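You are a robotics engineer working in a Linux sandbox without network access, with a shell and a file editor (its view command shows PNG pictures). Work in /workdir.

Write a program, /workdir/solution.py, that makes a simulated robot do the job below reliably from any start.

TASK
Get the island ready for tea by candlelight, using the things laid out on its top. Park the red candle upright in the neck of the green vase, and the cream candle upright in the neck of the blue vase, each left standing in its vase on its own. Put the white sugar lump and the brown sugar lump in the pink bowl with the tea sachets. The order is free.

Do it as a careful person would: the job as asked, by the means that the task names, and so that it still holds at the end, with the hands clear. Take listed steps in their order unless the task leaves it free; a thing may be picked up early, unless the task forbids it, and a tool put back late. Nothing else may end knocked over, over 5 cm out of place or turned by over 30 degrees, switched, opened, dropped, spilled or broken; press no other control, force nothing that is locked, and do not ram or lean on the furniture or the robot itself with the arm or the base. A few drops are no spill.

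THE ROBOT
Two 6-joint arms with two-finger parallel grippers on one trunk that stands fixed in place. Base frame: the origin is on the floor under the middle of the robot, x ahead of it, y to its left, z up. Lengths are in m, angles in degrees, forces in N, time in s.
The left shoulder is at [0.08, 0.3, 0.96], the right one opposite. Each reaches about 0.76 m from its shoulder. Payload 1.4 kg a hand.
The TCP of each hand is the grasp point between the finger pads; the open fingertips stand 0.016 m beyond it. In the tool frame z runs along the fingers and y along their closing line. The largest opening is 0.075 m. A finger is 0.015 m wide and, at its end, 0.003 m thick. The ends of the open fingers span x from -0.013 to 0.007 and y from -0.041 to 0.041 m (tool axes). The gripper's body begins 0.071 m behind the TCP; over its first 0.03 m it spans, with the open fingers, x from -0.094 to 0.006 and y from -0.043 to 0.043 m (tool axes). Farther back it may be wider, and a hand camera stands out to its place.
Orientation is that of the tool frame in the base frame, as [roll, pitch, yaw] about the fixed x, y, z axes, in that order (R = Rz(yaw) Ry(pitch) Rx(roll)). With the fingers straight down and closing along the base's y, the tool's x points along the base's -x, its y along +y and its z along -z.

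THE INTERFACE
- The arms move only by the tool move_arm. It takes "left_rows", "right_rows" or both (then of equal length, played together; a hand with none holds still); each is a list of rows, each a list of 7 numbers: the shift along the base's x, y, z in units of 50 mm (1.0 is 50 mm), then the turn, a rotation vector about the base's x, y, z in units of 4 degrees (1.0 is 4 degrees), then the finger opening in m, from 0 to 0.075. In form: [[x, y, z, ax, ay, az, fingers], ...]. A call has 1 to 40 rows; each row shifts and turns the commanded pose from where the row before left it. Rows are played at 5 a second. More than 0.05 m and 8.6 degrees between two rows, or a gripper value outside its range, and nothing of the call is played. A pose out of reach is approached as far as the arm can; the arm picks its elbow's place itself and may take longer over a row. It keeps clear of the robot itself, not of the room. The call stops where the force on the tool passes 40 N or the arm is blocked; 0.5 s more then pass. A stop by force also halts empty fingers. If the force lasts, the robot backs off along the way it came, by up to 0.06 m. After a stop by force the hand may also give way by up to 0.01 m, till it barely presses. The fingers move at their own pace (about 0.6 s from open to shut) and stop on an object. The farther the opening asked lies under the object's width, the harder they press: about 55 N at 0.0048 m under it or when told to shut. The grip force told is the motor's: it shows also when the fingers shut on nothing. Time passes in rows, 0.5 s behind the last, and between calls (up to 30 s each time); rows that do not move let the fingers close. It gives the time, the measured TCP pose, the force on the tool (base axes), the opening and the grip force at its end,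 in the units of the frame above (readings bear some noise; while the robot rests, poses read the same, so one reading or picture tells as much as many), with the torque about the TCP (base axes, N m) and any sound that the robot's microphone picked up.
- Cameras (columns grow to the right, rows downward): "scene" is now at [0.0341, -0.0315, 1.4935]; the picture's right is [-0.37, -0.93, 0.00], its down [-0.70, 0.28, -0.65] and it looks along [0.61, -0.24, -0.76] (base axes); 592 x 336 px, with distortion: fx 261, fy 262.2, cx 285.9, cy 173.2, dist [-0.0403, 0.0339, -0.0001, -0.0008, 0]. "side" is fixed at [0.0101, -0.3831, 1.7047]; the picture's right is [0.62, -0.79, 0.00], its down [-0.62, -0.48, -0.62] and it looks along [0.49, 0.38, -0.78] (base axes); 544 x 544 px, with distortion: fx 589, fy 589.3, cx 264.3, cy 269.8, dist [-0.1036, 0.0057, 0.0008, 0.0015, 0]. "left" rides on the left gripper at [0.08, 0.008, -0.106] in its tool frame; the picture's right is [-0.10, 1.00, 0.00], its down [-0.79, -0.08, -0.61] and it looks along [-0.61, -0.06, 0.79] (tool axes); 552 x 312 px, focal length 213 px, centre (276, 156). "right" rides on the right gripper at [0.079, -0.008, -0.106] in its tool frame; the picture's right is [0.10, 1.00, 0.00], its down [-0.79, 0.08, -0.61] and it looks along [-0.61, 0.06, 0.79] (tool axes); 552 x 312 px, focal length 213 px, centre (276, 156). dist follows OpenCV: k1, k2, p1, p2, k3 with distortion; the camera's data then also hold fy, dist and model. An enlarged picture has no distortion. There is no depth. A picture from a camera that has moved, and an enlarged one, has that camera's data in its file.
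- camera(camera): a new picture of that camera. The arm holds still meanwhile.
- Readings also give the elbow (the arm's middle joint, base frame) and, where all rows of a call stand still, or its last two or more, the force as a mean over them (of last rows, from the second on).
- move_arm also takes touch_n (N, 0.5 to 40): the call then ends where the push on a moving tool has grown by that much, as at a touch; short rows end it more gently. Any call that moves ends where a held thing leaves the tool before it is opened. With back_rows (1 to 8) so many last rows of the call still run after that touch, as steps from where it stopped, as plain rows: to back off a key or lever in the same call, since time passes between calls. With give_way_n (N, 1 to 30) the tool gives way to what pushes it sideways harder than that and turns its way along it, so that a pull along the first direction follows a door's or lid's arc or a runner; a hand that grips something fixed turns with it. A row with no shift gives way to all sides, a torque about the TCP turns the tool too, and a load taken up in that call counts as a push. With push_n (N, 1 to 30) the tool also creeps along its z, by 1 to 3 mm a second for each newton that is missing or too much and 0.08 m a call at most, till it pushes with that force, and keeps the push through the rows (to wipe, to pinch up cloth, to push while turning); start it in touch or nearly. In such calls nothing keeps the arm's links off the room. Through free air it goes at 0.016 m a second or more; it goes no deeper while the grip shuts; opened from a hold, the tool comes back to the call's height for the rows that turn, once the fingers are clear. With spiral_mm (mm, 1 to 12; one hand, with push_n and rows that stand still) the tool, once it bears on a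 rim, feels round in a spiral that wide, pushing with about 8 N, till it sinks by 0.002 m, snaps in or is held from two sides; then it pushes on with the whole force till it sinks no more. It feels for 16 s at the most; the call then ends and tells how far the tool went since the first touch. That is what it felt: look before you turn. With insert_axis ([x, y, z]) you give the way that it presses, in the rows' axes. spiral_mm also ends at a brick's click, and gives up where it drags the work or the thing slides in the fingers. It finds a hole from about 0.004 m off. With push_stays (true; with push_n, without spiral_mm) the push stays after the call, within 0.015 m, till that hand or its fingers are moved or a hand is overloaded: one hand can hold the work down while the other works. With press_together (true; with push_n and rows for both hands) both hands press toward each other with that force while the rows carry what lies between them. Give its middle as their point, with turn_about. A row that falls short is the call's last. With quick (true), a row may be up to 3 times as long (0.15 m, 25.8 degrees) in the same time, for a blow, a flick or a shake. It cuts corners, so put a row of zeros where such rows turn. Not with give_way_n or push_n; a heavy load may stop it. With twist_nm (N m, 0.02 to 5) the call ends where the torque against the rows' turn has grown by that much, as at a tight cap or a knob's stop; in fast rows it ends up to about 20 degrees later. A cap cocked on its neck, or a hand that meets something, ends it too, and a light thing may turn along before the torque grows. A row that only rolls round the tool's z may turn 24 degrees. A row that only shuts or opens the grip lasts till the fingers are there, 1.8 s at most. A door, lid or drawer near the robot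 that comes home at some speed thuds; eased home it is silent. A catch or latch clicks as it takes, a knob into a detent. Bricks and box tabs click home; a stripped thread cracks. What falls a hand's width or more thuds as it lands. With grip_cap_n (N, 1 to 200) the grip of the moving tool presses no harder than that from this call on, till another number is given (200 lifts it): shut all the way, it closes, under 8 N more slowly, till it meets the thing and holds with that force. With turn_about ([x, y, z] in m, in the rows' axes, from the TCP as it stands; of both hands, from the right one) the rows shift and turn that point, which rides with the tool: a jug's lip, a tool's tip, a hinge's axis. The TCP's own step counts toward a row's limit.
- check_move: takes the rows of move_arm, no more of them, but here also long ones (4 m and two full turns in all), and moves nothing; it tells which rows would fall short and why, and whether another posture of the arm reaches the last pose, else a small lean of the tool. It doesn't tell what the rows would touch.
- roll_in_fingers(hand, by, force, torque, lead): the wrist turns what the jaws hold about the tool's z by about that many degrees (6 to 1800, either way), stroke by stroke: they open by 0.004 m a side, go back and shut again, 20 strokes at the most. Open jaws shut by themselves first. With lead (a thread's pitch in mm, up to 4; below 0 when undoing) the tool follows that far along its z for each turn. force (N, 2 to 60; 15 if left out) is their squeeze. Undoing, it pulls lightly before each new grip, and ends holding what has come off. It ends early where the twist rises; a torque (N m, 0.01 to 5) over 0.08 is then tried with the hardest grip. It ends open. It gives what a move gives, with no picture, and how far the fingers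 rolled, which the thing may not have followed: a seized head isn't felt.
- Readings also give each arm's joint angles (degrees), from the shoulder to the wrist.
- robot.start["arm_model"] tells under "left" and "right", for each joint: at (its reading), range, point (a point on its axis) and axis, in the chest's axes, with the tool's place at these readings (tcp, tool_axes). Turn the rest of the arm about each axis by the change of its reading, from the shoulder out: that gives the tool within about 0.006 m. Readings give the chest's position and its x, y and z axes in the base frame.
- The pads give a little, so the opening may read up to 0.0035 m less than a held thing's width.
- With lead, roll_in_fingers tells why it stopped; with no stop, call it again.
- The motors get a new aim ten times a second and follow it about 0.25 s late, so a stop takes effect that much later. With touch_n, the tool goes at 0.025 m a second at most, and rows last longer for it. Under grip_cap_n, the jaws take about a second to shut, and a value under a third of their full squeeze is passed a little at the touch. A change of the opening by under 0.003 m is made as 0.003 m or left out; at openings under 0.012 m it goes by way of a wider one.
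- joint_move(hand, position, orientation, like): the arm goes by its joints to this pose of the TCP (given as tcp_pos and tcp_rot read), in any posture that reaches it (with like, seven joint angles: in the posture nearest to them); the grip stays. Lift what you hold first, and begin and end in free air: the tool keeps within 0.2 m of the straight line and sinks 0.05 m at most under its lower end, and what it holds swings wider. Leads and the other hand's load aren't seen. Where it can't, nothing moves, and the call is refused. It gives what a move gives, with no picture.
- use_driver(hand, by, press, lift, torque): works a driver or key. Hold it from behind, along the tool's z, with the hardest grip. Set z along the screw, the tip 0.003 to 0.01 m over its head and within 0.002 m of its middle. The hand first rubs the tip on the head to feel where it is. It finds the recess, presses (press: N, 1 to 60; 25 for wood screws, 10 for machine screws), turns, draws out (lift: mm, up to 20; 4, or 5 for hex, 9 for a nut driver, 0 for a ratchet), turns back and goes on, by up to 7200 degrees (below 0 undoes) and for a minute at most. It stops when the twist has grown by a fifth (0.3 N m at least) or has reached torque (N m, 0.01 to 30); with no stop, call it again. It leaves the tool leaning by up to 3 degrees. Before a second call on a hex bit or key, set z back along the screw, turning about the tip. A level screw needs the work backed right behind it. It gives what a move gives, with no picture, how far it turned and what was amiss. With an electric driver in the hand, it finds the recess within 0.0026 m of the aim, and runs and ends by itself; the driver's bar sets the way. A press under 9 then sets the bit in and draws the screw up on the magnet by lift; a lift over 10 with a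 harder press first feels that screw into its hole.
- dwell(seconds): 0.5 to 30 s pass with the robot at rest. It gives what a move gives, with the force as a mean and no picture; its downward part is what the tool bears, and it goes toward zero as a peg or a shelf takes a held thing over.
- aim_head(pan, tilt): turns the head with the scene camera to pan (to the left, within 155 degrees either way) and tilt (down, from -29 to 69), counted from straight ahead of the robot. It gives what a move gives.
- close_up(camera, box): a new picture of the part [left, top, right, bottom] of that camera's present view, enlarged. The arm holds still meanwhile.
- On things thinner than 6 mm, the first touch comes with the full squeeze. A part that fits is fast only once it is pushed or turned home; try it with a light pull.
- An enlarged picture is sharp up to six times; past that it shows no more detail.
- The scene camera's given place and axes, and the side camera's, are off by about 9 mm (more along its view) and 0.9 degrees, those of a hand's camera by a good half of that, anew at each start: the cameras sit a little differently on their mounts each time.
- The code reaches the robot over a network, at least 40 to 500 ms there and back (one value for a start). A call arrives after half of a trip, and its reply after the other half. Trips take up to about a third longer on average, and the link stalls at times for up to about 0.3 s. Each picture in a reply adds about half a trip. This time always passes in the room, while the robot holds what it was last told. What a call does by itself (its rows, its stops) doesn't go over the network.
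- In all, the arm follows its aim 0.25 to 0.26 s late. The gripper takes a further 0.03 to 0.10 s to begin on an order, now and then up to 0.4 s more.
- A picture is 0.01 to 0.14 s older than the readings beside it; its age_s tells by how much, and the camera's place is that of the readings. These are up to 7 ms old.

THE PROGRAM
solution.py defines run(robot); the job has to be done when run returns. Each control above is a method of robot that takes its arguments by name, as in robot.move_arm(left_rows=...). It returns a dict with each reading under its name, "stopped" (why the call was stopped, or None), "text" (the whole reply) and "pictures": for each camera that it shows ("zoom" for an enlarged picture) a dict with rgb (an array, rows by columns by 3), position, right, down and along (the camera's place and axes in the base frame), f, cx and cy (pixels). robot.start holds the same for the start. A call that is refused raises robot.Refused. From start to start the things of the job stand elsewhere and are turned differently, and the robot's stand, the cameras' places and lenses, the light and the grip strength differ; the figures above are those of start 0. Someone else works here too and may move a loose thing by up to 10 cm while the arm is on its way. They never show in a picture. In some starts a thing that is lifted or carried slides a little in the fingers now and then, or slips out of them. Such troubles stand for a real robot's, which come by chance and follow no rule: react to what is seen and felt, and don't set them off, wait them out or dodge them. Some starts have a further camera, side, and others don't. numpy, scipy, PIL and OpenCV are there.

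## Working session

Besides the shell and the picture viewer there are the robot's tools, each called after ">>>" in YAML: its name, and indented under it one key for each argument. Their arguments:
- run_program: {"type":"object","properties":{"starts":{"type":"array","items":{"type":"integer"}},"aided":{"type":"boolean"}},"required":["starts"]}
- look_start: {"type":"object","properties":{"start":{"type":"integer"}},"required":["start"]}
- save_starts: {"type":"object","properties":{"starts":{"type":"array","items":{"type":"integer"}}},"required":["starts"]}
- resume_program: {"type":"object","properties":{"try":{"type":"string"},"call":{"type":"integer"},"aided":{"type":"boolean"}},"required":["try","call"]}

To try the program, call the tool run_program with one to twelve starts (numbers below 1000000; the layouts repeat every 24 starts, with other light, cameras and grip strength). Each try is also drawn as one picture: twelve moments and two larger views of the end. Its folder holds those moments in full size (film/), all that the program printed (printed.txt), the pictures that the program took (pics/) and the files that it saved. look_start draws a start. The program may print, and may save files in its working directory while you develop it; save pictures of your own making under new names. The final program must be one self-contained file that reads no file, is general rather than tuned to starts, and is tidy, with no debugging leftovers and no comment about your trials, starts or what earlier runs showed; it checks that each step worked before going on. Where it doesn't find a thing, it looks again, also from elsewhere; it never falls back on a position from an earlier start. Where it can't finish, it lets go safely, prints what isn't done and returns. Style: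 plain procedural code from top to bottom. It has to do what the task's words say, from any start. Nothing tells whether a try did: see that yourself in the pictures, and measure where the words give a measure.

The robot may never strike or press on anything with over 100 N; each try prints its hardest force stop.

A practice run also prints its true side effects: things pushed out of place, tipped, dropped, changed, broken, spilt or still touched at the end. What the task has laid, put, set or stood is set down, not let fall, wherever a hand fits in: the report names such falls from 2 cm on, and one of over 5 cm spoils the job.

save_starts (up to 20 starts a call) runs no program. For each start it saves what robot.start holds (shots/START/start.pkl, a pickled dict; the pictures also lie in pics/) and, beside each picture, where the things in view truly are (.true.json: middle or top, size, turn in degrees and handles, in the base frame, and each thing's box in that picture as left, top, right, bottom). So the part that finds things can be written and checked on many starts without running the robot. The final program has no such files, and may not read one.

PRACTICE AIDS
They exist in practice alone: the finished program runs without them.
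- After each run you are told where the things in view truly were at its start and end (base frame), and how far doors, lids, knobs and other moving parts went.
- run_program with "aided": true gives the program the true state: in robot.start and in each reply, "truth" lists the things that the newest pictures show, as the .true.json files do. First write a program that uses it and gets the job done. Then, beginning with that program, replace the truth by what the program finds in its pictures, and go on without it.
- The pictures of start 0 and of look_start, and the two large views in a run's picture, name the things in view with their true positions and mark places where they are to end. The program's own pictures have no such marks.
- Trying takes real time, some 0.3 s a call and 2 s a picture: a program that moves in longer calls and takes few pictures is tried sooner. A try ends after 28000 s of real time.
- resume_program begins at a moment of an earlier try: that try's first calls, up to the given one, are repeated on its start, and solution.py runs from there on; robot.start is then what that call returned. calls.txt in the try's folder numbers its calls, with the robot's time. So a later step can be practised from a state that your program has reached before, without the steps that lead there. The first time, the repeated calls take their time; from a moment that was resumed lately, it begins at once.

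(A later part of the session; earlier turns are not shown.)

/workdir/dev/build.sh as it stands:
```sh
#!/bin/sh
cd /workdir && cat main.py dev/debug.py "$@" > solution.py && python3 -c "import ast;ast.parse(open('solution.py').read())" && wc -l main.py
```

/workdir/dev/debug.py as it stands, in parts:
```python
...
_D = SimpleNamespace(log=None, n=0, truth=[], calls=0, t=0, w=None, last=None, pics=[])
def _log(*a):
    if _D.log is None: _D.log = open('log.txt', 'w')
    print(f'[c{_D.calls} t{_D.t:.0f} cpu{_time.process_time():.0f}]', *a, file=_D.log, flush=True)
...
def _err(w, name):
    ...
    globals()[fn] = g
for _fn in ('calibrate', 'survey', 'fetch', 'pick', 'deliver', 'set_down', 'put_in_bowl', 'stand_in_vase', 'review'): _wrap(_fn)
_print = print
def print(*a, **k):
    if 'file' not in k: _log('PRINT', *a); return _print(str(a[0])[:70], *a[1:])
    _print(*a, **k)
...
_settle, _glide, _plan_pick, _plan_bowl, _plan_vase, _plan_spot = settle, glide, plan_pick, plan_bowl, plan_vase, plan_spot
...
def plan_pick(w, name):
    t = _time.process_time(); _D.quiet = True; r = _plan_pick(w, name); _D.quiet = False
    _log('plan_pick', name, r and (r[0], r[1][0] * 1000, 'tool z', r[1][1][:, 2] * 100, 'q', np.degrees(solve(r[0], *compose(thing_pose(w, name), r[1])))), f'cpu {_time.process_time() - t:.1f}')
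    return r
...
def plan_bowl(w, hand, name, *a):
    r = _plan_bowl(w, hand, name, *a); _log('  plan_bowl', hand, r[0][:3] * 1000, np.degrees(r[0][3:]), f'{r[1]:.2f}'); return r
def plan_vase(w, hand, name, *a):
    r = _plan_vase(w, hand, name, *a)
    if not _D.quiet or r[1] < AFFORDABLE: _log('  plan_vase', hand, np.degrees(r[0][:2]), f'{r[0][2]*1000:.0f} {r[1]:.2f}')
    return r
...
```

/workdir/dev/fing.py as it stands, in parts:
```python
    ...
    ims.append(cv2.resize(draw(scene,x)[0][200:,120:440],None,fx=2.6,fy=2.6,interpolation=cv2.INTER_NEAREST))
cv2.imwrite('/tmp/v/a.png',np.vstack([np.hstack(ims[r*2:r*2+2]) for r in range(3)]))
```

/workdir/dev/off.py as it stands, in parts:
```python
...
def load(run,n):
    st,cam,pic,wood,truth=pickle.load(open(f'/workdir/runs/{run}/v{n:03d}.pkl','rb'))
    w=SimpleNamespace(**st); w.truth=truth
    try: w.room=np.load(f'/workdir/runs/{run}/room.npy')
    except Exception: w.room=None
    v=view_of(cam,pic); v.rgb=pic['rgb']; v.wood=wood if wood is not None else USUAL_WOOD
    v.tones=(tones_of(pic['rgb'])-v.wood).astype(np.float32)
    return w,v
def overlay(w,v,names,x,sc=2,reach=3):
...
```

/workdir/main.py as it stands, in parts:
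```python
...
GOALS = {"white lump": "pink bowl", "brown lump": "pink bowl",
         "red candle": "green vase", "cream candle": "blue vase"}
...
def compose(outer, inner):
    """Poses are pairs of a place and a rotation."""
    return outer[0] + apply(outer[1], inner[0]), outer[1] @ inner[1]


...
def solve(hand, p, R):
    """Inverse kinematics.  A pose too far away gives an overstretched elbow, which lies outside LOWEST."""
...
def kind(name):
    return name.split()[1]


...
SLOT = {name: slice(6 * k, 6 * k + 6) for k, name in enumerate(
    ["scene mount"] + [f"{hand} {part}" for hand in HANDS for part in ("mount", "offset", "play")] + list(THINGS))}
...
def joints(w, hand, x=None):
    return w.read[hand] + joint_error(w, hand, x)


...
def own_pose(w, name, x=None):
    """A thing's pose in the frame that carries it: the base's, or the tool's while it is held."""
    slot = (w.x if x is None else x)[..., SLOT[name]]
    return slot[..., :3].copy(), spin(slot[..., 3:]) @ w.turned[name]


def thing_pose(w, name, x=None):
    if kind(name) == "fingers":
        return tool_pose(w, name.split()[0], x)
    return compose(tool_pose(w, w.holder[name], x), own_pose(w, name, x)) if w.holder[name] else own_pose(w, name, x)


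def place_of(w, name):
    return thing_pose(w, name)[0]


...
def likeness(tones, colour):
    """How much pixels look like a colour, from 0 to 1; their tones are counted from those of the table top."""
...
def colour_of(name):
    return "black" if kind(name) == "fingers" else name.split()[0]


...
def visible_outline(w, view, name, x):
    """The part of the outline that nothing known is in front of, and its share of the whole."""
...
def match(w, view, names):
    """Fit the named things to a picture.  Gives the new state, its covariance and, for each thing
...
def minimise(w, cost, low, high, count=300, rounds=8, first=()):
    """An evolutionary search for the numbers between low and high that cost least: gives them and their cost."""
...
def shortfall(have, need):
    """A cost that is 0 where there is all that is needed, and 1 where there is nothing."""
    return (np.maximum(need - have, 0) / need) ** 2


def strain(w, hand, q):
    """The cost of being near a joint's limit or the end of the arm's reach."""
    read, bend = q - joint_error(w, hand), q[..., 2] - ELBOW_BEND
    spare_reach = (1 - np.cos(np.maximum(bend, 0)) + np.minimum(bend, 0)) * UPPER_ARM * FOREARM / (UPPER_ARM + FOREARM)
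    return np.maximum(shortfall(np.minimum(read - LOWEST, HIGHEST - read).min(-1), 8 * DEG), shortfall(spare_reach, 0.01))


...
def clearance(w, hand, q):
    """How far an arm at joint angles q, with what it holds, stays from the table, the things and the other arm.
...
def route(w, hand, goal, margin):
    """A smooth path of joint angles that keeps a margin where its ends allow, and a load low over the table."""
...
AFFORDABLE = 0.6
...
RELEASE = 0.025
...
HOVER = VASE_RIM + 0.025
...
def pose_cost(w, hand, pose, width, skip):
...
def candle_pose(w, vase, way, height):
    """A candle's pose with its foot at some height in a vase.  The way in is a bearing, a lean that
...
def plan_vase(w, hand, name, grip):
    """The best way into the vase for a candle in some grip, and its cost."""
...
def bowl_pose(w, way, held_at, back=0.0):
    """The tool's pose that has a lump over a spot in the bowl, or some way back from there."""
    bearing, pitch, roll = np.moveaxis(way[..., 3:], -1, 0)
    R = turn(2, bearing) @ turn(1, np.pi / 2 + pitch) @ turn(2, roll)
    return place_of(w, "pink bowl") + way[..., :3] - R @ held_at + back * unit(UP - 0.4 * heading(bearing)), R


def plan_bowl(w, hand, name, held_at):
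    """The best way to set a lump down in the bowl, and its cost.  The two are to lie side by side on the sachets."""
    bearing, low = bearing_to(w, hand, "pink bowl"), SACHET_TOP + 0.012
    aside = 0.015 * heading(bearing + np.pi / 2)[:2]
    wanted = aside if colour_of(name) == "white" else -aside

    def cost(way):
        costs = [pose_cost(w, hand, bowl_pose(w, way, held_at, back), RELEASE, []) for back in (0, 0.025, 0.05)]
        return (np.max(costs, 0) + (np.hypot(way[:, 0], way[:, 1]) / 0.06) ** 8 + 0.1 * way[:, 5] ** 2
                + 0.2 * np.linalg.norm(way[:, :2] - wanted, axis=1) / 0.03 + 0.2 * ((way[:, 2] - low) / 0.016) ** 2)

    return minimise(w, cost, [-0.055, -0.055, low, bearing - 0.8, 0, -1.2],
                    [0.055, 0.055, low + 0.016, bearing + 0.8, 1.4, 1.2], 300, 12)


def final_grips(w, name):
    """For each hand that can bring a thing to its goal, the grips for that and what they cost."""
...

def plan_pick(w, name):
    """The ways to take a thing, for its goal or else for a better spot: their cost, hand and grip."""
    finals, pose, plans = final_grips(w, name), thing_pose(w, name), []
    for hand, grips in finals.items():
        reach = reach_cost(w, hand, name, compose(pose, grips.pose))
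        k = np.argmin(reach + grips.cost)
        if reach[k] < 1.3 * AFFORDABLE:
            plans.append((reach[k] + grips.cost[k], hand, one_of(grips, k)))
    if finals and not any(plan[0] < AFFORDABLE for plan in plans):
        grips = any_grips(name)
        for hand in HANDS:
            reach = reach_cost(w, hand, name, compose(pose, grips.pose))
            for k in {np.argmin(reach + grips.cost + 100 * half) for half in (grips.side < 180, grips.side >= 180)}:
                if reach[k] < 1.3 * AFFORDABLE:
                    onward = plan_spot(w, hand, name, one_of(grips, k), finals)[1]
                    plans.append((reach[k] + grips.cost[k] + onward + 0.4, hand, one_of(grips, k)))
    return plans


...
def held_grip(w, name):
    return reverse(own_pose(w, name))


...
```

```bash
cd /workdir; cat > dev/ed.py <<'E'
"""tiny edit helper: from ed import *; rep/cut; save()"""
s=open('/workdir/main.py').read()
def rep(a,b,n=1):
    global s
    assert s.count(a)==n,(s.count(a),a)
    s=s.replace(a,b)
def cut(a,b,new):
    global s
    assert s.count(a)==1,(s.count(a),a)
    i=s.index(a); j=s.index(b,i) if b else len(s)
    s=s[:i]+new+s[j:]
def save():
    compile(s,'main.py','exec'); open('/workdir/main.py','w').write(s)
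E
cd dev; python3 - <<'E'
from ed import *
cut('''    wanted = aside if colour_of''','''    return minimise(w, cost, [-0.055''','''    wanted = aside if colour_of(name) == "white" else -aside
    lumps = [other for other in w.placed if kind(other) == "lump"]

    def cost(way):
        costs = [pose_cost(w, hand, bowl_pose(w, way, held_at, back), RELEASE, lumps) for back in (0, 0.025, 0.05)]
        total = np.max(costs, 0) + (np.hypot(way[:, 0], way[:, 1]) / 0.06) ** 8 + 0.1 * way[:, 5] ** 2
        for other in lumps:
            apart = place_of(w, "pink bowl") + way[:, :3] - place_of(w, other)
            total += shortfall(np.hypot(apart[:, 0], apart[:, 1]) - 0.016, 0.015)
        return total + 0.25 * np.linalg.norm(way[:, :2] - wanted, axis=1) / 0.03 + 0.2 * ((way[:, 2] - low) / 0.016) ** 2

''')
save()
E
python3 - <<'E'
s=open('debug.py').read()
i=s.index('def plan_pick(w, name):'); j=s.index('_D.quiet = False\ndef plan_bowl')
s=s[:i]+'''def plan_pick(w, name):
    t = _time.process_time(); _D.quiet = True; rs = _plan_pick(w, name); _D.quiet = False
    r = min(rs, key=lambda r: r[0], default=None)
    _log('plan_pick', name, r and f"{r[0]:.2f} {r[1]} {r[2][0] * 1000} q{np.degrees(solve(r[1], *compose(thing_pose(w, name), r[2]))).round()}", f'cpu {_time.process_time() - t:.1f}')
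    return rs
'''+s[j:]
s=s.replace("if not _D.quiet or r[1] < AFFORDABLE: _log('  plan_vase'","if not _D.quiet: _log('  plan_vase'")
s=s.replace("r = _plan_bowl(w, hand, name, *a); _log(","r = _plan_bowl(w, hand, name, *a); _D.quiet or _log(")
s=s.replace("'stand_in_vase', 'review')","'stand_in_vase', 'find', 'finish')")
s+='''_find_at_goal = find_at_goal
def find_at_goal(w, name):
    r = _find_at_goal(w, name); _log('AT GOAL', name, r, _err(w, name)); return r
_final_grips = final_grips
def final_grips(w, name):
    q = _D.quiet; _D.quiet = True; r = _final_grips(w, name); _D.quiet = q; return r
'''
open('debug.py','w').write(s)
E
./build.sh; (nohup python3 sim.py 100 160 > /tmp/s1.txt 2>&1 &) ; sleep 1
```

```text
1440 main.py
```

>>> run_program:
  starts: [3,5,9,10,13,19,21,22]
  aided: true

```text
start 3: the program ran to its end; ended at 608 s after 313 calls; force stops 0; side effects: brown sugar lump was let fall 3 cm into its place; picture: runs/011_start3/film.png
truly, at the start (base frame, m): dinner candle middle [0.495, -0.14, 0.92], turned -180.0 degrees; dinner candle middle [0.495, -0.06, 0.92], turned -180.0 degrees; vase top [0.55, 0.04, 0.914], turned -180.0 degrees; sugar lump middle [0.385, 0.123, 0.917], turned 137.0 degrees; tea bowl middle [0.768, -0.105, 0.955], turned 180.0 degrees; brown sugar lump middle [0.402, -0.196, 0.917], turned -106.0 degrees; vase middle [0.55, -0.25, 0.99], turned -180.0 degrees; vase middle [0.55, 0.04, 0.99], turned -180.0 degrees; near island cupboard door middle [0.375, -0.175, 0.508], turned to 0.0 degrees (shut 0.0, open 100.0)
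truly, at the end (base frame, m): dinner candle middle [0.548, -0.248, 1.019], turned -90.0 degrees; dinner candle middle [0.552, 0.04, 1.019], turned -83.0 degrees; vase top [0.55, 0.04, 0.914], turned 180.0 degrees; sugar lump middle [0.757, -0.104, 0.972], turned 121.0 degrees; tea bowl middle [0.768, -0.105, 0.955], turned -180.0 degrees; brown sugar lump middle [0.737, -0.15, 0.958], turned -109.0 degrees
truly, parts that move: near island cupboard door turns from 0 (shut) to 100 (open) degrees: 0 at the start, 0 to 0 on the way, 0 at the end
setback: the red candle has slipped out of the fingers
calls 313 pics 132 t 607.6 cpu 52

start 5: the program ran to its end; ended at 710 s after 303 calls; force stops 0; side effects: none; picture: runs/011_start5/film.png
truly, at the start (base frame, m): dinner candle middle [0.495, -0.14, 0.92], turned -180.0 degrees; dinner candle middle [0.495, -0.06, 0.92], turned -180.0 degrees; vase top [0.55, 0.04, 0.914], turned -180.0 degrees; sugar lump middle [0.392, 0.09, 0.917], turned 39.0 degrees; tea bowl middle [0.768, -0.105, 0.955], turned 180.0 degrees; brown sugar lump middle [0.478, -0.241, 0.917], turned -127.0 degrees; vase middle [0.55, -0.25, 0.99], turned -180.0 degrees; vase middle [0.55, 0.04, 0.99], turned -180.0 degrees; near island cupboard door middle [0.375, -0.175, 0.508], turned to 0.0 degrees (shut 0.0, open 100.0)
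truly, at the end (base frame, m): dinner candle middle [0.549, -0.25, 1.019], turned -136.0 degrees; dinner candle middle [0.557, 0.043, 1.019], turned -48.0 degrees; vase top [0.55, 0.04, 0.914], turned 180.0 degrees; sugar lump middle [0.756, -0.104, 0.972], turned 24.0 degrees; tea bowl middle [0.768, -0.105, 0.955], turned 180.0 degrees; brown sugar lump middle [0.756, -0.138, 0.968], turned -65.0 degrees
truly, parts that move: near island cupboard door turns from 0 (shut) to 100 (open) degrees: 0 at the start, 0 to 0 on the way, 0 at the end; rear left hob knob turns from 0 (shut) to 150 (open) degrees: 0 at the start, 0 to 0 on the way, 0 at the end; front left hob knob turns from 0 (shut) to 150 (open) degrees: 0 at the start, 0 to 0 on the way, 0 at the end
setback: the right arm finds no free way
setback: the right arm finds no free way
setback: the right arm finds no free way
setback: the right arm finds no free way
calls 303 pics 123 t 708.3 cpu 76

start 9: the program ran to its end; ended at 557 s after 275 calls; force stops 0; side effects: none; picture: runs/011_start9/film.png
truly, at the start (base frame, m): dinner candle middle [0.495, -0.14, 0.92], turned -180.0 degrees; dinner candle middle [0.495, -0.06, 0.92], turned -180.0 degrees; vase top [0.55, 0.04, 0.914], turned -180.0 degrees; sugar lump middle [0.474, 0.111, 0.917], turned 138.0 degrees; tea bowl middle [0.768, -0.105, 0.955], turned 180.0 degrees; brown sugar lump middle [0.393, -0.105, 0.917], turned -155.0 degrees; vase middle [0.55, -0.25, 0.99], turned -180.0 degrees; vase middle [0.55, 0.04, 0.99], turned -180.0 degrees; near island cupboard door middle [0.375, -0.175, 0.508], turned to 0.0 degrees (shut 0.0, open 100.0)
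truly, at the end (base frame, m): dinner candle middle [0.549, -0.251, 1.019], turned -97.0 degrees; dinner candle middle [0.551, 0.037, 1.019], turned -83.0 degrees; vase top [0.55, 0.04, 0.914], turned -180.0 degrees; sugar lump middle [0.761, -0.104, 0.972], turned 121.0 degrees; tea bowl middle [0.768, -0.105, 0.955], turned -180.0 degrees; brown sugar lump middle [0.755, -0.148, 0.966], turned 132.0 degrees
truly, parts that move: near island cupboard door turns from 0 (shut) to 100 (open) degrees: 0 at the start, 0 to 0 on the way, 0 at the end; rear left hob knob turns from 0 (shut) to 150 (open) degrees: 0 at the start, 0 to 0 on the way, 0 at the end
calls 275 pics 119 t 556.6 cpu 47

start 10: the program ran to its end; ended at 657 s after 286 calls; force stops 0; side effects: none; picture: runs/011_start10/film.png
truly, at the start (base frame, m): dinner candle middle [0.495, -0.14, 0.92], turned -180.0 degrees; dinner candle middle [0.495, -0.06, 0.92], turned -180.0 degrees; vase top [0.55, 0.04, 0.914], turned -180.0 degrees; sugar lump middle [0.421, 0.055, 0.917], turned -176.0 degrees; tea bowl middle [0.768, -0.105, 0.955], turned 180.0 degrees; brown sugar lump middle [0.458, -0.098, 0.917], turned 115.0 degrees; vase middle [0.55, -0.25, 0.99], turned -180.0 degrees; vase middle [0.55, 0.04, 0.99], turned -180.0 degrees; near island cupboard door middle [0.375, -0.175, 0.508], turned to 0.0 degrees (shut 0.0, open 100.0)
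truly, at the end (base frame, m): dinner candle middle [0.55, -0.249, 1.019], turned -137.0 degrees; dinner candle middle [0.55, 0.04, 1.019], turned -68.0 degrees; vase top [0.55, 0.04, 0.914], turned -180.0 degrees; sugar lump middle [0.765, -0.095, 0.973], turned -154.0 degrees; tea bowl middle [0.768, -0.105, 0.955], turned 180.0 degrees; brown sugar lump middle [0.76, -0.127, 0.972], turned 50.0 degrees
truly, parts that move: near island cupboard door turns from 0 (shut) to 100 (open) degrees: 0 at the start, 0 to 0 on the way, 0 at the end
calls 286 pics 119 t 655.2 cpu 45

start 13: the program ran to its end; ended at 1169 s after 597 calls; force stops 0; side effects: dinner candle is still touched; picture: runs/011_start13/film.png
truly, at the start (base frame, m): dinner candle middle [0.545, 0.21, 0.92], turned -180.0 degrees; vase top [0.6, 0.1, 0.914], turned -180.0 degrees; dinner candle middle [0.545, 0.29, 0.92], turned -180.0 degrees; vase top [0.6, 0.39, 0.914], turned -180.0 degrees; sugar lump middle [0.423, 0.395, 0.917], turned -159.0 degrees; tea bowl middle [0.818, 0.245, 0.955], turned 180.0 degrees; brown sugar lump middle [0.439, -0.006, 0.917], turned -126.0 degrees; rear left hob knob middle [0.497, -0.455, 0.928], turned to 0.0 degrees (shut 0.0, open 150.0); front left hob knob middle [0.497, -0.525, 0.928], turned to 0.0 degrees (shut 0.0, open 150.0); vase middle [0.6, 0.39, 0.99], turned -180.0 degrees; front left burner cap middle [0.64, -0.365, 0.941], turned -180.0 degrees; rear right hob knob middle [0.497, -0.595, 0.928], turned to 0.0 degrees (shut 0.0, open 150.0); vase middle [0.6, 0.1, 0.99], turned -180.0 degrees; top island drawer middle [0.619, -0.52, 0.761], slid to 0.0 (shut 0.0, open 0.445); front right hob knob middle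 [0.497, -0.665, 0.928], turned to 0.0 degrees (shut 0.0, open 150.0); near island cupboard door middle [0.425, 0.175, 0.508], turned to 0.0 degrees (shut 0.0, open 100.0)
truly, at the end (base frame, m): dinner candle middle [0.599, 0.1, 1.019], turned 160.0 degrees; vase top [0.6, 0.1, 0.914], turned -180.0 degrees; dinner candle middle [0.603, 0.389, 1.193], turned 12.0 degrees; vase top [0.6, 0.39, 0.914], turned 179.0 degrees; sugar lump middle [0.776, 0.274, 0.952], turned -51.0 degrees; tea bowl middle [0.818, 0.245, 0.955], turned 180.0 degrees; brown sugar lump middle [0.775, 0.219, 0.953], turned -37.0 degrees; vase middle [0.6, 0.1, 0.99], turned -180.0 degrees; vase middle [0.6, 0.39, 0.99], turned 179.0 degrees; teapot lid middle [0.914, 0.085, 1.06], turned 180.0 degrees; tea sachet middle [0.816, 0.238, 0.96], turned -153.0 degrees; tea sachet middle [0.816, 0.242, 0.95], turned -116.0 degrees; tea sachet middle [0.822, 0.244, 0.958], turned -125.0 degrees; tea sachet middle [0.828, 0.247, 0.965], turned -134.0 degrees; tea sachet middle [0.827, 0.251, 0.955], turned -143.0 degrees; teapot middle [0.916, 0.081, 0.985], turned 118.0 degrees
truly, parts that move: rear left hob knob turns from 0 (shut) to 150 (open) degrees: 0 at the start, 0 to 0 on the way, 0 at the end; front left hob knob turns from 0 (shut) to 150 (open) degrees: 0 at the start, 0 to 0 on the way, 0 at the end; rear right hob knob turns from 0 (shut) to 150 (open) degrees: 0 at the start, 0 to 0 on the way, 0 at the end; top island drawer slides from 0 (shut) to 445 (open) mm: 0 at the start, 0 to 0 on the way, 0 at the end; front right hob knob turns from 0 (shut) to 150 (open) degrees: 0 at the start, 0 to 0 on the way, 0 at the end; near island cupboard door turns from 0 (shut) to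 100 (open) degrees: 0 at the start, 0 to 0 on the way, 0 at the end
blue vase cannot be seen together
setback: the cream candle and the blue vase cannot be seen together
setback: the cream candle and the blue vase cannot be seen together
setback: the cream candle and the blue vase cannot be seen together
setback: the cream candle and the blue vase cannot be seen together
setback: the cream candle and the blue vase cannot be seen together
setback: the cream candle and the blue vase cannot be seen together
setback: the cream candle and the blue vase cannot be seen together
setback: the cream candle and the blue vase cannot be seen together
setback: the cream candle and the blue vase cannot be seen together
setback: the cream candle and the blue vase cannot be seen together
setback: the cream candle and the blue vase cannot be seen together
setback: the cream candle and the blue vase cannot be seen together
setback: the cream candle and the blue vase cannot be seen together
setback: the cream candle and the blue vase cannot be seen together
setback: the cream candle and the blue vase cannot be seen together
setback: the cream candle and the blue vase cannot be seen together
setback: the cream candle and the blue vase cannot be seen together
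setback: the cream candle and the blue vase cannot be seen together
setback: the cream candle and the blue vase cannot be seen together
setback: the cream candle and the blue vase cannot be seen together
setback: the cream candle and the blue vase cannot be seen together
setback: the cream candle and the blue vase cannot be seen together
setback: the cream candle and the blue vase cannot be seen together
setback: the cream candle and the blue vase cannot be seen together
setback: the cream candle and the blue vase cannot be seen together
setback: the cream candle and the blue vase cannot be seen together
setback: the left arm finds no free way
setback: the cream candle and the blue vase cannot be seen together
setback: the cream candle and the blue vase cannot be seen together
setback: the cream candle and the blue vase cannot be seen together
setback: the cream candle and the blue vase cannot be seen together
setback: the cream candle and the blue vase cannot be seen together
setback: the left arm finds no free way
setback: the left arm finds no free way
setback: the left arm finds no free way
setback: the left arm finds no free way
not done: the brown lump has not been seen in the pink bowl
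not done: the cream candle has not been seen in the blue vase
calls 597 pics 355 t 1166.5 cpu 197

start 19: the program ran to its end; ended at 613 s after 296 calls; force stops 0; side effects: none; picture: runs/011_start19/film.png
truly, at the start (base frame, m): dinner candle middle [0.59, 0.11, 0.92], turned -135.0 degrees; dinner candle middle [0.534, 0.166, 0.92], turned -135.0 degrees; sugar lump middle [0.421, 0.113, 0.917], turned 146.0 degrees; tea bowl middle [0.759, 0.327, 0.955], turned -135.0 degrees; brown sugar lump middle [0.665, -0.112, 0.917], turned -96.0 degrees; vase middle [0.502, 0.276, 0.99], turned -135.0 degrees
truly, at the end (base frame, m): dinner candle middle [0.708, 0.07, 1.019], turned 134.0 degrees; dinner candle middle [0.503, 0.274, 1.019], turned -138.0 degrees; sugar lump middle [0.755, 0.345, 0.975], turned 95.0 degrees; tea bowl middle [0.759, 0.327, 0.955], turned -135.0 degrees; brown sugar lump middle [0.751, 0.312, 0.973], turned -85.0 degrees
truly, parts that move: near island cupboard door turns from 0 (shut) to 100 (open) degrees: 0 at the start, 0 to 0 on the way, 0 at the end
calls 296 pics 117 t 612.6 cpu 48

start 21: the program ran to its end; ended at 537 s after 284 calls; force stops 0; side effects: none; picture: runs/011_start21/film.png
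truly, at the start (base frame, m): dinner candle middle [0.59, 0.11, 0.92], turned -135.0 degrees; dinner candle middle [0.534, 0.166, 0.92], turned -135.0 degrees; sugar lump middle [0.428, 0.207, 0.917], turned -172.0 degrees; tea bowl middle [0.759, 0.327, 0.955], turned -135.0 degrees; brown sugar lump middle [0.599, -0.004, 0.917], turned -90.0 degrees; vase middle [0.502, 0.276, 0.99], turned -135.0 degrees
truly, at the end (base frame, m): dinner candle middle [0.708, 0.071, 1.019], turned 149.0 degrees; dinner candle middle [0.504, 0.276, 1.019], turned -137.0 degrees; sugar lump middle [0.758, 0.339, 0.975], turned -90.0 degrees; tea bowl middle [0.759, 0.327, 0.955], turned -135.0 degrees; brown sugar lump middle [0.764, 0.312, 0.971], turned -84.0 degrees
truly, parts that move: near island cupboard door turns from 0 (shut) to 100 (open) degrees: 0 at the start, 0 to 0 on the way, 0 at the end
setback: the cream candle and the blue vase cannot be seen together
calls 284 pics 121 t 537.0 cpu 41

start 22: the program ran to its end; ended at 583 s after 274 calls; force stops 0; side effects: brown sugar lump was let fall 3 cm into its place; picture: runs/011_start22/film.png
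truly, at the start (base frame, m): dinner candle middle [0.495, -0.09, 0.92], turned -180.0 degrees; dinner candle middle [0.495, -0.01, 0.92], turned -180.0 degrees; vase top [0.55, 0.09, 0.914], turned -180.0 degrees; sugar lump middle [0.414, 0.135, 0.917], turned -63.0 degrees; tea bowl middle [0.768, -0.055, 0.955], turned 180.0 degrees; brown sugar lump middle [0.397, -0.241, 0.917], turned 132.0 degrees; vase middle [0.55, 0.09, 0.99], turned -180.0 degrees; vase middle [0.55, -0.2, 0.99], turned -180.0 degrees; rear left hob knob middle [0.447, -0.755, 0.928], turned to 0.0 degrees (shut 0.0, open 150.0); front left burner cap middle [0.59, -0.665, 0.941], turned -180.0 degrees
truly, at the end (base frame, m): dinner candle middle [0.546, -0.199, 1.019], turned -165.0 degrees; dinner candle middle [0.549, 0.09, 1.019], turned -47.0 degrees; vase top [0.55, 0.09, 0.914], turned 180.0 degrees; sugar lump middle [0.746, -0.052, 0.972], turned -57.0 degrees; tea bowl middle [0.768, -0.055, 0.955], turned -180.0 degrees; brown sugar lump middle [0.729, -0.083, 0.954], turned 44.0 degrees; rear left hob knob middle [0.447, -0.755, 0.928], turned to 0.0 degrees (shut 0.0, open 150.0)
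truly, parts that move: rear left hob knob turns from 0 (shut) to 150 (open) degrees: 0 at the start, 0 to 0 on the way, 0 at the end; near island cupboard door turns from 0 (shut) to 100 (open) degrees: 0 at the start, 0 to 0 on the way, 0 at the end
setback: the cream candle has slipped out of the fingers
calls 274 pics 116 t 581.8 cpu 44
```

```bash
cd /workdir; cat > dev/lg.sh <<'E'
#!/bin/sh
# lg.sh run pattern before after [width]
grep -v '   move\|   glide' /workdir/runs/$1/log.txt | sed 's/ e\[[^]]*\]//g; s/ yaw-*[0-9]*//g; s/ cpu[0-9]*\]/]/' | grep -m1 -B$3 -A$4 "$2" | cut -c1-${5:-200}
E
chmod +x dev/lg.sh; dev/lg.sh 011_start13 'seen together' 12 8; echo; dev/lg.sh 011_start5 'free way' 5 1;  echo; dev/lg.sh 011_start21 'seen together' 5 0; cut -c1-60 /tmp/s1.txt | awk '{print $1}' | sort | uniq -c
```

```text
[c283 t669] v130 scene f820 blue vase 0.95; green vase 0.88; pink bowl 0.99; red candle 0.96 tilt est88.5 true90; brown lump 0.70 
[c283 t669] route right to [ 16.6  70.9  38.1 -33.6 -64.4 -60.7] clear [ 55.3 102.7 146.  182.2 205.6 180.1 154.2 128.2  97.3] min 55 cpu 0.0
[c286 t681] v131 right f213 blue vase 0.88; green vase 0.62; pink bowl 0.91; red candle 0.97 tilt est88.5 true90; cream candle 0.59 tilt est88.2 true89 
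[c287 t681] v132 left f294 cream candle 0.53 tilt est88.3 true89 
[c288 t681] v133 right f646 blue vase 0.79; cream candle 0.51 tilt est88.0 true89 
[c289 t681] v134 scene f583 blue vase 0.93; green vase 0.95; pink bowl 0.98; red candle 0.97 tilt est88.4 true90; brown lump 0.61 MISSED cream candle 0.23
[c293 t690] v135 right f658 blue vase 0.77; cream candle 0.54 tilt est89.4 true91 
[c294 t690] v136 scene f592 blue vase 0.96; green vase 0.92; pink bowl 0.97; red candle 1.00 tilt est88.3 true90; brown lump 0.61 MISSED cream candle 0.23
[c296 t695] v137 right f708 blue vase 0.78; cream candle 0.68 tilt est89.6 true90 
[c297 t695] v138 scene f665 blue vase 0.92; green vase 0.94; pink bowl 0.98; red candle 0.97 tilt est88.2 true90; brown lump 0.65 
[c299 t700] v139 right f791 blue vase 0.77 
[c300 t700] v140 scene f770 blue vase 0.93; green vase 0.98; pink bowl 0.97; red candle 0.98 tilt est88.1 true90; brown lump 0.70 
[c300 t700] PRINT setback: the cream candle and the blue vase cannot be seen together
[c303 t712] >> deliver left cream candle
[c304 t712] v141 left f300 cream candle 0.55 tilt est87.7 true89 
[c304 t712]   plan_vase left [10.4  0. ] 4 0.01
[c304 t712] >> stand_in_vase left cream candle
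[c304 t712] route left to [10.4 13.7 63.6 15.9 -0.1  0. ] clear [12.9 13.2 13.6 14.1 14.4 14.9 15.9 17.7 20.3] min 13 cpu 1.3
[c306 t715] v142 scene f820 blue vase 0.95; green vase 0.94; pink bowl 0.98; red candle 0.98 tilt est88.0 true90; brown lump 0.65 
[c306 t715] route right to [ 16.8  41.9  59.4   4.  -58.  -90.8] clear [72.9 79.1 77.7 75.9 73.7 71.4 69.4 68.3 68.9] min 68 cpu 0.0
[c308 t720] v143 right f213 blue vase 0.74; green vase 0.49; red candle 1.00 tilt est88.6 true90; cream candle 0.60 tilt est89.6 true90 

[c171 t383] v70 right f287 red candle 1.00 
[c174 t392] >> deliver right red candle
[c175 t392] v71 right f289  
[c175 t392]   plan_vase right [5.3 0. ] 6 0.09
[c175 t392] >> stand_in_vase right red candle
[c175 t392] PRINT setback: the right arm finds no free way
[c175 t392] >> deliver right red candle

[c147 t288] v68 scene f649 blue vase 0.93; green vase 0.97; pink bowl 0.94; red candle 0.98; cream candle 0.98 tilt est89.8 true91 
[c149 t291] v69 right f482 blue vase 0.72 MISSED cream candle 0.36
[c150 t291] v70 scene f755 blue vase 0.93; green vase 0.97; pink bowl 0.96; red candle 0.97; cream candle 0.96 tilt est89.6 true91 
[c153 t296] v71 right f574 blue vase 0.74 
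[c154 t296] v72 scene f944 blue vase 0.89; green vase 0.93; pink bowl 1.00; red candle 0.98 
[c154 t296] PRINT setback: the cream candle and the blue vase cannot be seen together
     48 GOOD
```

```bash
cd /workdir/dev; cat > t2.py <<'E'
from off import *
# t2.py colour run:n ...
col=sys.argv[1]; ims=[]
for a in sys.argv[2:]:
    r,n=a.split(':'); w,v=load(r,int(n)); im=cv2.imread(f'/workdir/runs/{r}/v{int(n):03d}_{v.camera}.jpg')
    lk=cv2.cvtColor((255*likeness(v.tones,col)).astype(np.uint8),cv2.COLOR_GRAY2BGR)
    im=np.vstack([cv2.resize(im,(440,248),interpolation=cv2.INTER_AREA),cv2.resize(lk,(440,248),interpolation=cv2.INTER_AREA)]); cv2.putText(im,a,(4,14),0,.45,(0,255,255)); ims.append(im)
while len(ims)%3: ims.append(0*ims[0])
cv2.imwrite('/tmp/v/a.png',np.vstack([np.hstack(ims[i:i+3]) for i in range(0,len(ims),3)]))
E
python3 t2.py cream 011_start13:{132,134,139} 011_start21:{69,71} 011_start5:71
```

```text
(no output)
```

View /tmp/v/a.png

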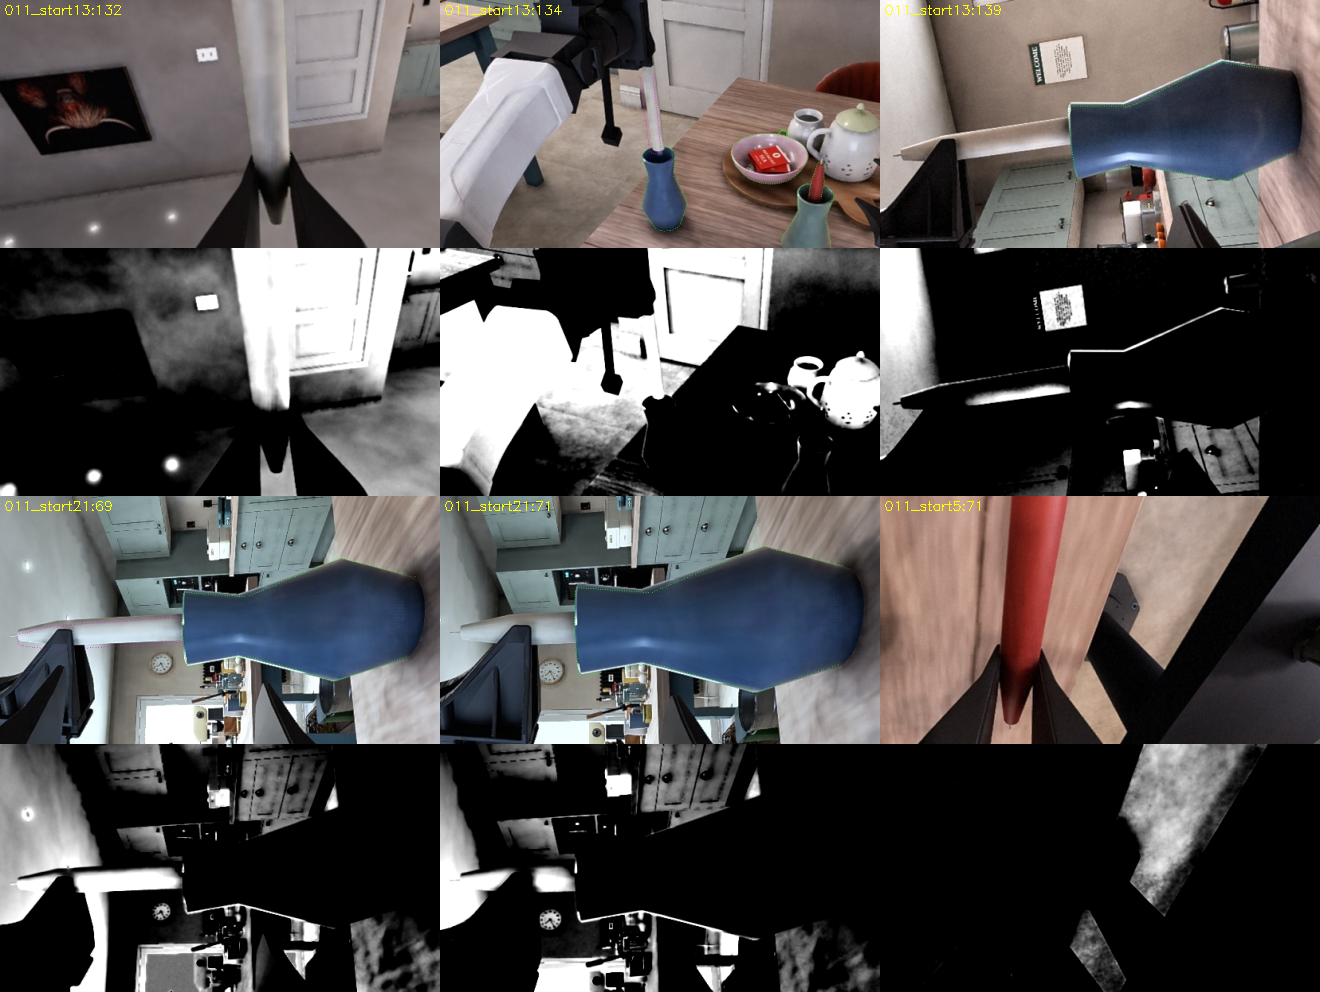

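```bash
cd /workdir/dev; cat > t1.py <<'E'
from off import *
w,v=load('011_start5',71); name='red candle'; hand='right'
print(own_pose(w,name)); print(np.sqrt(np.diag(w.cov))[SLOT[name]])
print(visible_outline(w,v,name,w.x)[3], len(visible_outline(w,v,name,w.x)[0]))
x,cov,q=match(w,v,[name]); print(q, own_pose(w,name,x)[0], np.degrees(x[SLOT[name]][3:]))
cv2.imwrite('/tmp/v/a.png',np.hstack([overlay(w,v,[name],w.x,1),overlay(w,v,[name],x,1)]))
way,c=plan_vase(w,hand,name,held_grip(w,name)); print(way,c)
goal=solve(hand,*compose(candle_pose(w,GOALS[name],way,HOVER),held_grip(w,name)))
start=joints(w,hand); print(np.degrees(start),np.degrees(goal))
q=np.linspace(start,goal,15); print((clearance(w,hand,q)*1000).round())
om=M.minimise
def mm(w,cost,*a,**k):
    r=om(w,cost,*a,**k); 
    t=np.linspace(0,1,45)[:,None]; q=start + t * (goal - start) + np.sin(np.pi * t * [1, 2, 3]) / [1, 2, 4] @ r[0].reshape(3, 6)
    print(r[1],(clearance(w,hand,q)*1000).round().astype(int),strain(w,hand,q).max()); return r
M.minimise=mm
try: route(w,hand,goal,.04)
except Setback as e: print(e)
print([ (t['name'],t['centre'],t.get('tilt')) for t in (w.truth['things'] if isinstance(w.truth,dict) else w.truth) if 'candle' in t['name']], thing_pose(w,name))
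E
python3 t1.py; grep -n 'c17[1-5] ' ../runs/011_start5/log.txt | cut -c1-220 | head -12
```

```text
(array([0.066, 0.   , 0.013]), array([[-0.996,  0.   ,  0.087],
       [ 0.   ,  1.   ,  0.   ],
       [-0.087,  0.   , -0.996]]))
[0.006 0.001 0.003 0.018 0.098 0.018]
0.145 29
{} [0.066 0.    0.013] [0. 0. 0.]
[0.093 0.001 0.006] 0.08670685670310979
[ 11.399  18.189  84.78   79.185   4.776 -81.861] [ 4.745  1.046 76.979 16.943 -0.595 -0.052]
[ 50.  54.  50.  45.  37.  22.   4.   2.  10.  15.  18.  13.   6. -11.  20.]
0.4329005515214501 [50 52 53 55 56 56 56 56 55 54 52 50 47 45 43 41 40 40 40 41 41 42 44 45 41 40 44 48 56 67 76 77 78 79 79 79 81 84 88 96 94 70 39  3 20] 0.0
0.380731527440848 [50 48 46 45 43 42 41 40 40 40 40 41 43 45 46 44 43 42 42 41 40 41 43 43 42 44 48 55 63 71 72 73 73 73 72 72 72 74 78 84 88 69 40  3 20] 0.0
0.35343335486237626 [50 50 50 49 49 49 49 50 50 51 52 53 55 52 50 47 45 43 42 41 40 40 40 40 41 41 42 43 44 45 45 45 45 44 44 44 45 48 54 63 77 63 37  3 20] 0.0
the right arm finds no free way
[('dinner candle', [0.407, -0.353, 0.971], 1), ('dinner candle', [0.495, -0.06, 0.92], 0)] (array([ 0.408, -0.355,  0.971]), array([[-0.057, -0.998,  0.025],
       [ 0.998, -0.057,  0.002],
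       [-0.001,  0.025,  1.   ]]))
286:[c171 t383 cpu31] v70 right f287 red candle 1.00 e[ 1.1 -4.4  0. ] yaw-1 
287:[c172 t386 cpu31]    move right 6 q [11.4, 18.6, 0.0, 95.9, 66.7, 94.3, -78.7] F [-1.1, -0.7, 2.0] w 0.0444 0.0   
288:[c172 t386 cpu31]    glide asked [-0.1  0.2  2.  -2.4  0.2  0.4] miss [ 1.3 -0.9  0.3] dq [-0.2  0.1 -0.2  0.  -0.1 -0.5] lead [-0.3 -0.   1.2 -0.7 -0.   0. ]
289:[c173 t388 cpu31]    move right 5 q [11.4, 18.6, 0.0, 96.2, 66.4, 94.3, -78.6] F [0.1, -0.1, 1.2] w 0.0194 58.0   
290:[c174 t392 cpu31]    move right 12 q [11.6, 18.5, 0.0, 84.6, 79.4, 94.2, -78.2] F [-0.3, -0.3, -2.1] w 0.0194 57.6   
291:[c174 t392 cpu31]    glide asked [  0.4  -0.9 -12.5  13.4  -0.    0.4] miss [-2.1 -1.6 -8.9] dq [-0.2  0.9  0.9 -0.3 -0.   0.1] lead [-0.  -0.9  0.1  0.   0.1 -0. ]
292:[c174 t392 cpu31] >> deliver right red candle
293:[c175 t392 cpu31] v71 right f289  
294:[c175 t392 cpu31]   plan_vase right [5.3 0. ] 6 0.09
295:[c175 t392 cpu31] >> stand_in_vase right red candle
296:[c175 t392 cpu38] PRINT setback: the right arm finds no free way
297:[c175 t392 cpu38] >> deliver right red candle
```

View /tmp/v/a.png

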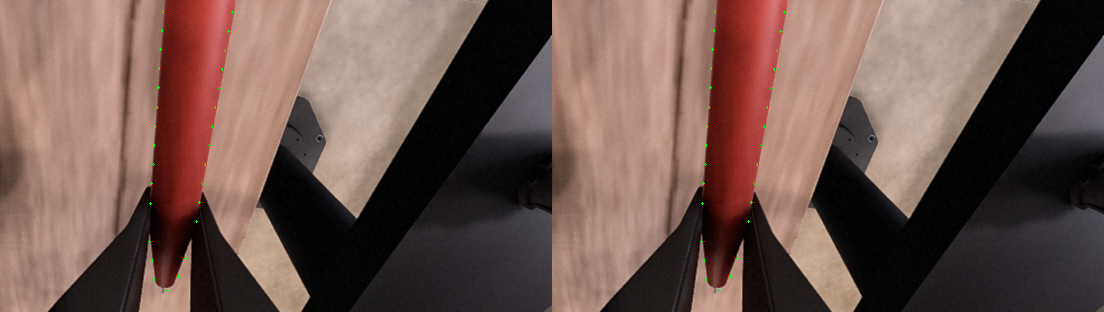

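```bash
cd /workdir; for r in 011_start3 011_start22; do grep -B5 -A5 -m1 'slipped' runs/$r/log.txt | sed 's/ cpu[0-9]*\]/]/; s/q \[[^]]*\]//' | cut -c1-200; echo; done; grep -c . /tmp/s1.txt; grep -v '^GOOD' /tmp/s1.txt | cut -c1-400; grep '!!' /tmp/s1.txt | cut -c1-330 | head -8
```

```text
[c138 t268]    glide asked [-0.4  0.4  1.6 -1.9 -0.3  0. ] miss [ 0.3 -1.9  1.7] d lead [-0.2  1.  -0.1 -0.1 -0.3 -0.3]
[c139 t269]    move right 3  F [-4.0, -1.0, -0.4] w 0.044 0.4   
[c139 t269]    glide asked [ 0.2  0.6 -0.6  0.4 -0.1  0.2] miss [ 0.3 -1.3 -0.1] d lead [-0.1  1.1 -0.2  0.1 -0.3 -0. ]
[c140 t271]    move right 5  F [-5.6, -1.7, 0.1] w 0.0194 58.6   
[c141 t273]    move right 12  F [-0.1, 1.0, -0.2] w 0.0 40.1 stopped in row 8 (right hand): the held thing left the tool; the commanded pose is now the  
[c141 t273] PRINT setback: the red candle has slipped out of the fingers
[c141 t273] >> find red candle
[c141 t273] route right to [-70. -15.  75.  75.   0.   0.] clear [ 31.5  58.9  52.   61.4 147.4 136.7 117.4  90.9  56.6] min 32 cpu 1.2
[c142 t282]    move right 34  F [1.6, -0.5, -1.1] w 0.0 40.3   
[c143 t282] v59 scene f963 green vase 0.92 at [ 559.4 -243.2  909.9] 
[c144 t282] v60 scene f961 green vase 0.91 at [ 559.3 -243.1  909.9] 

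[c219 t454]   plan_vase left [31.6  6.6] 8 3.37
[c219 t454] >> set_down left cream candle
[c219 t454]   plan_spot left [410.1  31.7] 83 0.17
[c219 t454] route left to [-31.4  28.9  70.6  66.4  28.   61.8] clear [31.4 39.8 46.6 50.3 40.2 41.5 46.3 44.5 44.1] min 31 cpu 1.1
[c220 t461]    move left 25  F [-1.0, 0.0, 0.2] w 0.0 42.4 stopped in row 20 (left hand): the held thing left the tool; the commanded pose is now the  
[c220 t461] PRINT setback: the cream candle has slipped out of the fingers
[c220 t461] >> find cream candle
[c222 t461] find cream candle in v93 True [(94, 1.0), (94, 0.88)] e[4.1 4.3 0. ] yaw0 tilt est0.0 true90
[c222 t461] >> fetch
[c223 t461] v95 scene f529 blue vase 1.00 e[5.3 5.7]; green vase 0.96 e[8.3 4.6]; pink bowl 0.94 e[8.2 7.1]; red candle 1.00 e[10.9  2.2  0.9] yaw-168 tilt est89.4 true90; cream candle 1.00 e[4.2 4.3 
[c223 t461] plan_pick cream candle 0.28 right [67.9  1.4 11.3] q[ 51.  30.  79.  62.   4. -99.] cpu 0.6

50
GOOD 7 101 brown lump [ 0.38 -0.23] clr20 st0.0 t274 cpu39 | wL-r0.00/0.24 OK(-10,5,73) | bL-r0.00/0.18 OK(-4,-23,74) | rC-r0.00/0.55 >(0.43,-0.33) | rC-r0.04/0.10 !!setback: the right arm finds no free way OK | cC-r0.01/0.57 >(0.41,-0.22) | cC-r0.04/0.10 !!setback: the right arm finds no free way OK
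GOOD 13 103 green vase [0.66 0.03] clr18 st0.0 t269 cpu28 | wL-l0.00/0.27 OK(-25,14,79) | bL-l0.00/0.38 OK(-35,-14,75) | rC-l0.00/0.66 >(0.46,0.10) | rC-l0.09/0.19 !!setback: the left arm finds no free way OK | cC-l0.00/0.57 >(0.49,0.18) | cC-l0.07/0.13 OK
GOOD 6 105 cream candle [0.51 0.  ] clr-9 st0.0 t278 cpu37 | wL-r0.01/0.26 OK(-10,10,74) | bL-r0.02/0.26 OK(-4,-20,72) | rC-r0.00/0.55 >(0.42,-0.33) | rC-r0.04/0.10 !!setback: the right arm finds no free way OK | cC-l0.01/0.76 >(0.50,-0.11) | cC-r0.07/0.15 OK
GOOD 0 108 brown lump [ 0.43 -0.24] clr20 st0.0 t284 cpu37 | wL-r0.02/0.25 OK(-11,10,73) | bL-r0.05/0.17 OK(-6,-19,76) | rC-r0.00/0.55 >(0.42,-0.35) | rC-r0.04/0.10 !!setback: the right arm finds no free way OK | cC-r0.01/0.57 >(0.41,-0.22) | cC-r0.04/0.10 OK
GOOD 13 109 cream candle [0.57 0.36] clr-20 st0.0 t277 cpu47 | wL-l0.00/0.27 OK(-26,14,79) | bL-l0.00/0.33 OK(-22,-15,81) | rC-l0.00/0.58 >(0.47,0.19) | rC-l0.06/0.13 OK | cC-l0.00/0.79 >(0.48,0.17) | cC-l0.08/0.13 !!setback: the left arm finds no free way !!setback: the left arm finds no free way !!setback: the left arm finds n
GOOD 11 111 blue vase [0.57 0.08] clr20 st0.0 t281 cpu53 | bL-r0.03/0.42 OK(-4,-15,74) | wL-r0.06/0.54 OK(-14,13,69) | rC-r0.00/0.55 >(0.42,-0.35) | rC-r0.04/0.10 !!setback: the right arm finds no free way !!setback: the right arm finds no free way OK | cC-r0.01/0.59 >(0.41,-0.21) | cC-r0.04/0.12 !!setback: the right arm finds n
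GOOD 6 113 blue vase [0.58 0.08] clr20 st0.0 t276 cpu38 | wL-r0.01/0.25 OK(-9,9,74) | bL-r0.02/0.27 OK(-3,-20,75) | rC-r0.00/0.55 >(0.42,-0.35) | rC-r0.04/0.10 !!setback: the right arm finds no free way !!setback: the right arm finds no free way OK | cC-r0.01/0.58 >(0.41,-0.20) | cC-r0.04/0.12 OK
GOOD 15 115 white lump [0.38 0.03] clr20 st0.0 t285 cpu37 | wL-r0.01/0.36 OK(-20,5,81) | bL-r0.00/0.24 OK(-23,-26,73) | rC-r0.00/0.57 >(0.42,-0.35) | rC-r0.04/0.10 !!setback: the right arm finds no free way OK | cC-r0.01/0.61 >(0.41,-0.17) | cC-r0.05/0.11 !!setback: the right arm finds no free way OK
```

```bash
cd /workdir/dev; grep -h 'AT GOAL' ../runs/011_*/log.txt | awk '{print $6,$7,$8}' | sort | uniq -c; ./lg.sh 011_start13 'AT GOAL brown' 1 22 150 | grep -v route; python3 - <<'E'
from off import *
import re,glob
ims=[]
for r in ['011_start13','011_start22','011_start3']:
    L=open(f'../runs/{r}/log.txt').read().splitlines()
    for i,l in enumerate(L):
        if 'AT GOAL' in l and 'lump' in l:
            n=int(re.search(r' v(\d+) ',L[i-1]).group(1)); w,v=load(r,n); ims.append(v.rgb[60:280,120:500,::-1])
cv2.imwrite('/tmp/v/a.png',np.vstack([np.hstack(ims[0::2]),np.hstack(ims[1::2])]))
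E
```

```text
      2 brown lump False
      7 brown lump True
      7 cream candle True
      1 red candle False
      8 red candle True
      8 white lump True
[c111 t255] v52 scene f1271 blue vase 0.81 at [601.7 396.4 909.9]; green vase 1.00 at [602.8 104.4 910. ]; pink bowl 0.96 
[c111 t255] AT GOAL brown lump False 
[c113 t255] find brown lump in v53 False [(54, 0.54), (54, 0.62), (54, 0.62)] 
[c115 t255] find brown lump in v55 False [(56, 0.22), (56, 0.61), (56, 0.0)] 
[c117 t255] find brown lump in v57 False [(58, 0.54), (58, 0.58), (58, 0.65)] 
[c119 t255] find brown lump in v59 False [(60, 0.6), (60, 0.4), (60, 0.4)] 
[c120 t255] find brown lump in v61 False [] 
[c121 t255] find brown lump in v62 False [] 
[c122 t255] find brown lump in v63 False [] 
[c123 t255] find brown lump in v64 False [] 
[c125 t269] v65 left f213 blue vase 0.64; pink bowl 1.00; red candle 0.99; cream candle 1.00 
[c125 t269] find brown lump in v65 False [] 
[c128 t286] v66 left f213 green vase 0.83; red candle 1.00; cream candle 0.99 
[c128 t286] find brown lump in v66 False [] 
[c132 t305] v67 left f213 green vase 0.87; red candle 1.00; cream candle 1.00 
[c133 t305] find brown lump in v67 False [(68, 0.29), (68, 0.1), (68, 0.29)] 
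[c138 t328] v69 left f213 red candle 1.00 Traceback (most recent call last):
  File "<stdin>", line 9, in <module>
    return _nx.concatenate(arrs, 0, dtype=dtype, casting=casting)
           ~~~~~~~~~~~~~~~^^^^^^^^^^^^^^^^^^^^^^^^^^^^^^^^^^^^^^^
ValueError: all the input array dimensions except for the concatenation axis must match exactly, but along dimension 1, the array at index 0 has size 1520 and the array at index 1 has size 1140
```

View /tmp/v/a.png

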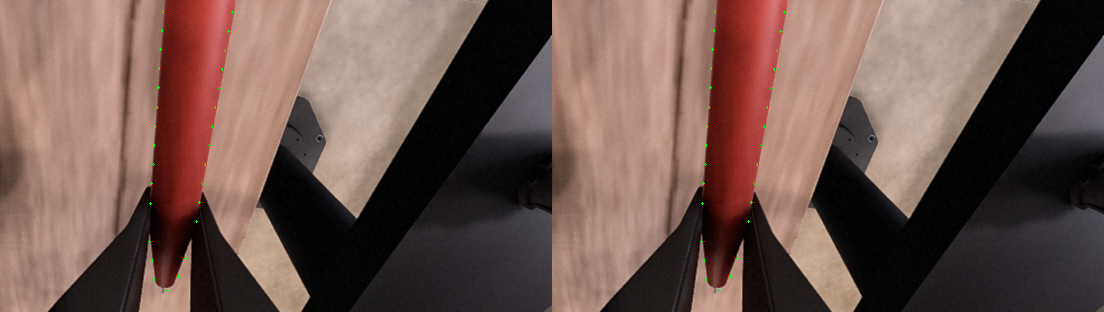

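```bash
cd /workdir/dev; python3 - <<'E'
from off import *
ims=[]
for r,n in [('011_start13',52),('011_start13',54),('011_start13',65)]:
    w,v=load(r,n); ims.append(cv2.resize(v.rgb[...,::-1],(552,312)))
cv2.imwrite('/tmp/v/a.png',np.hstack(ims[:3]))
E
```

```text
(no output)
```

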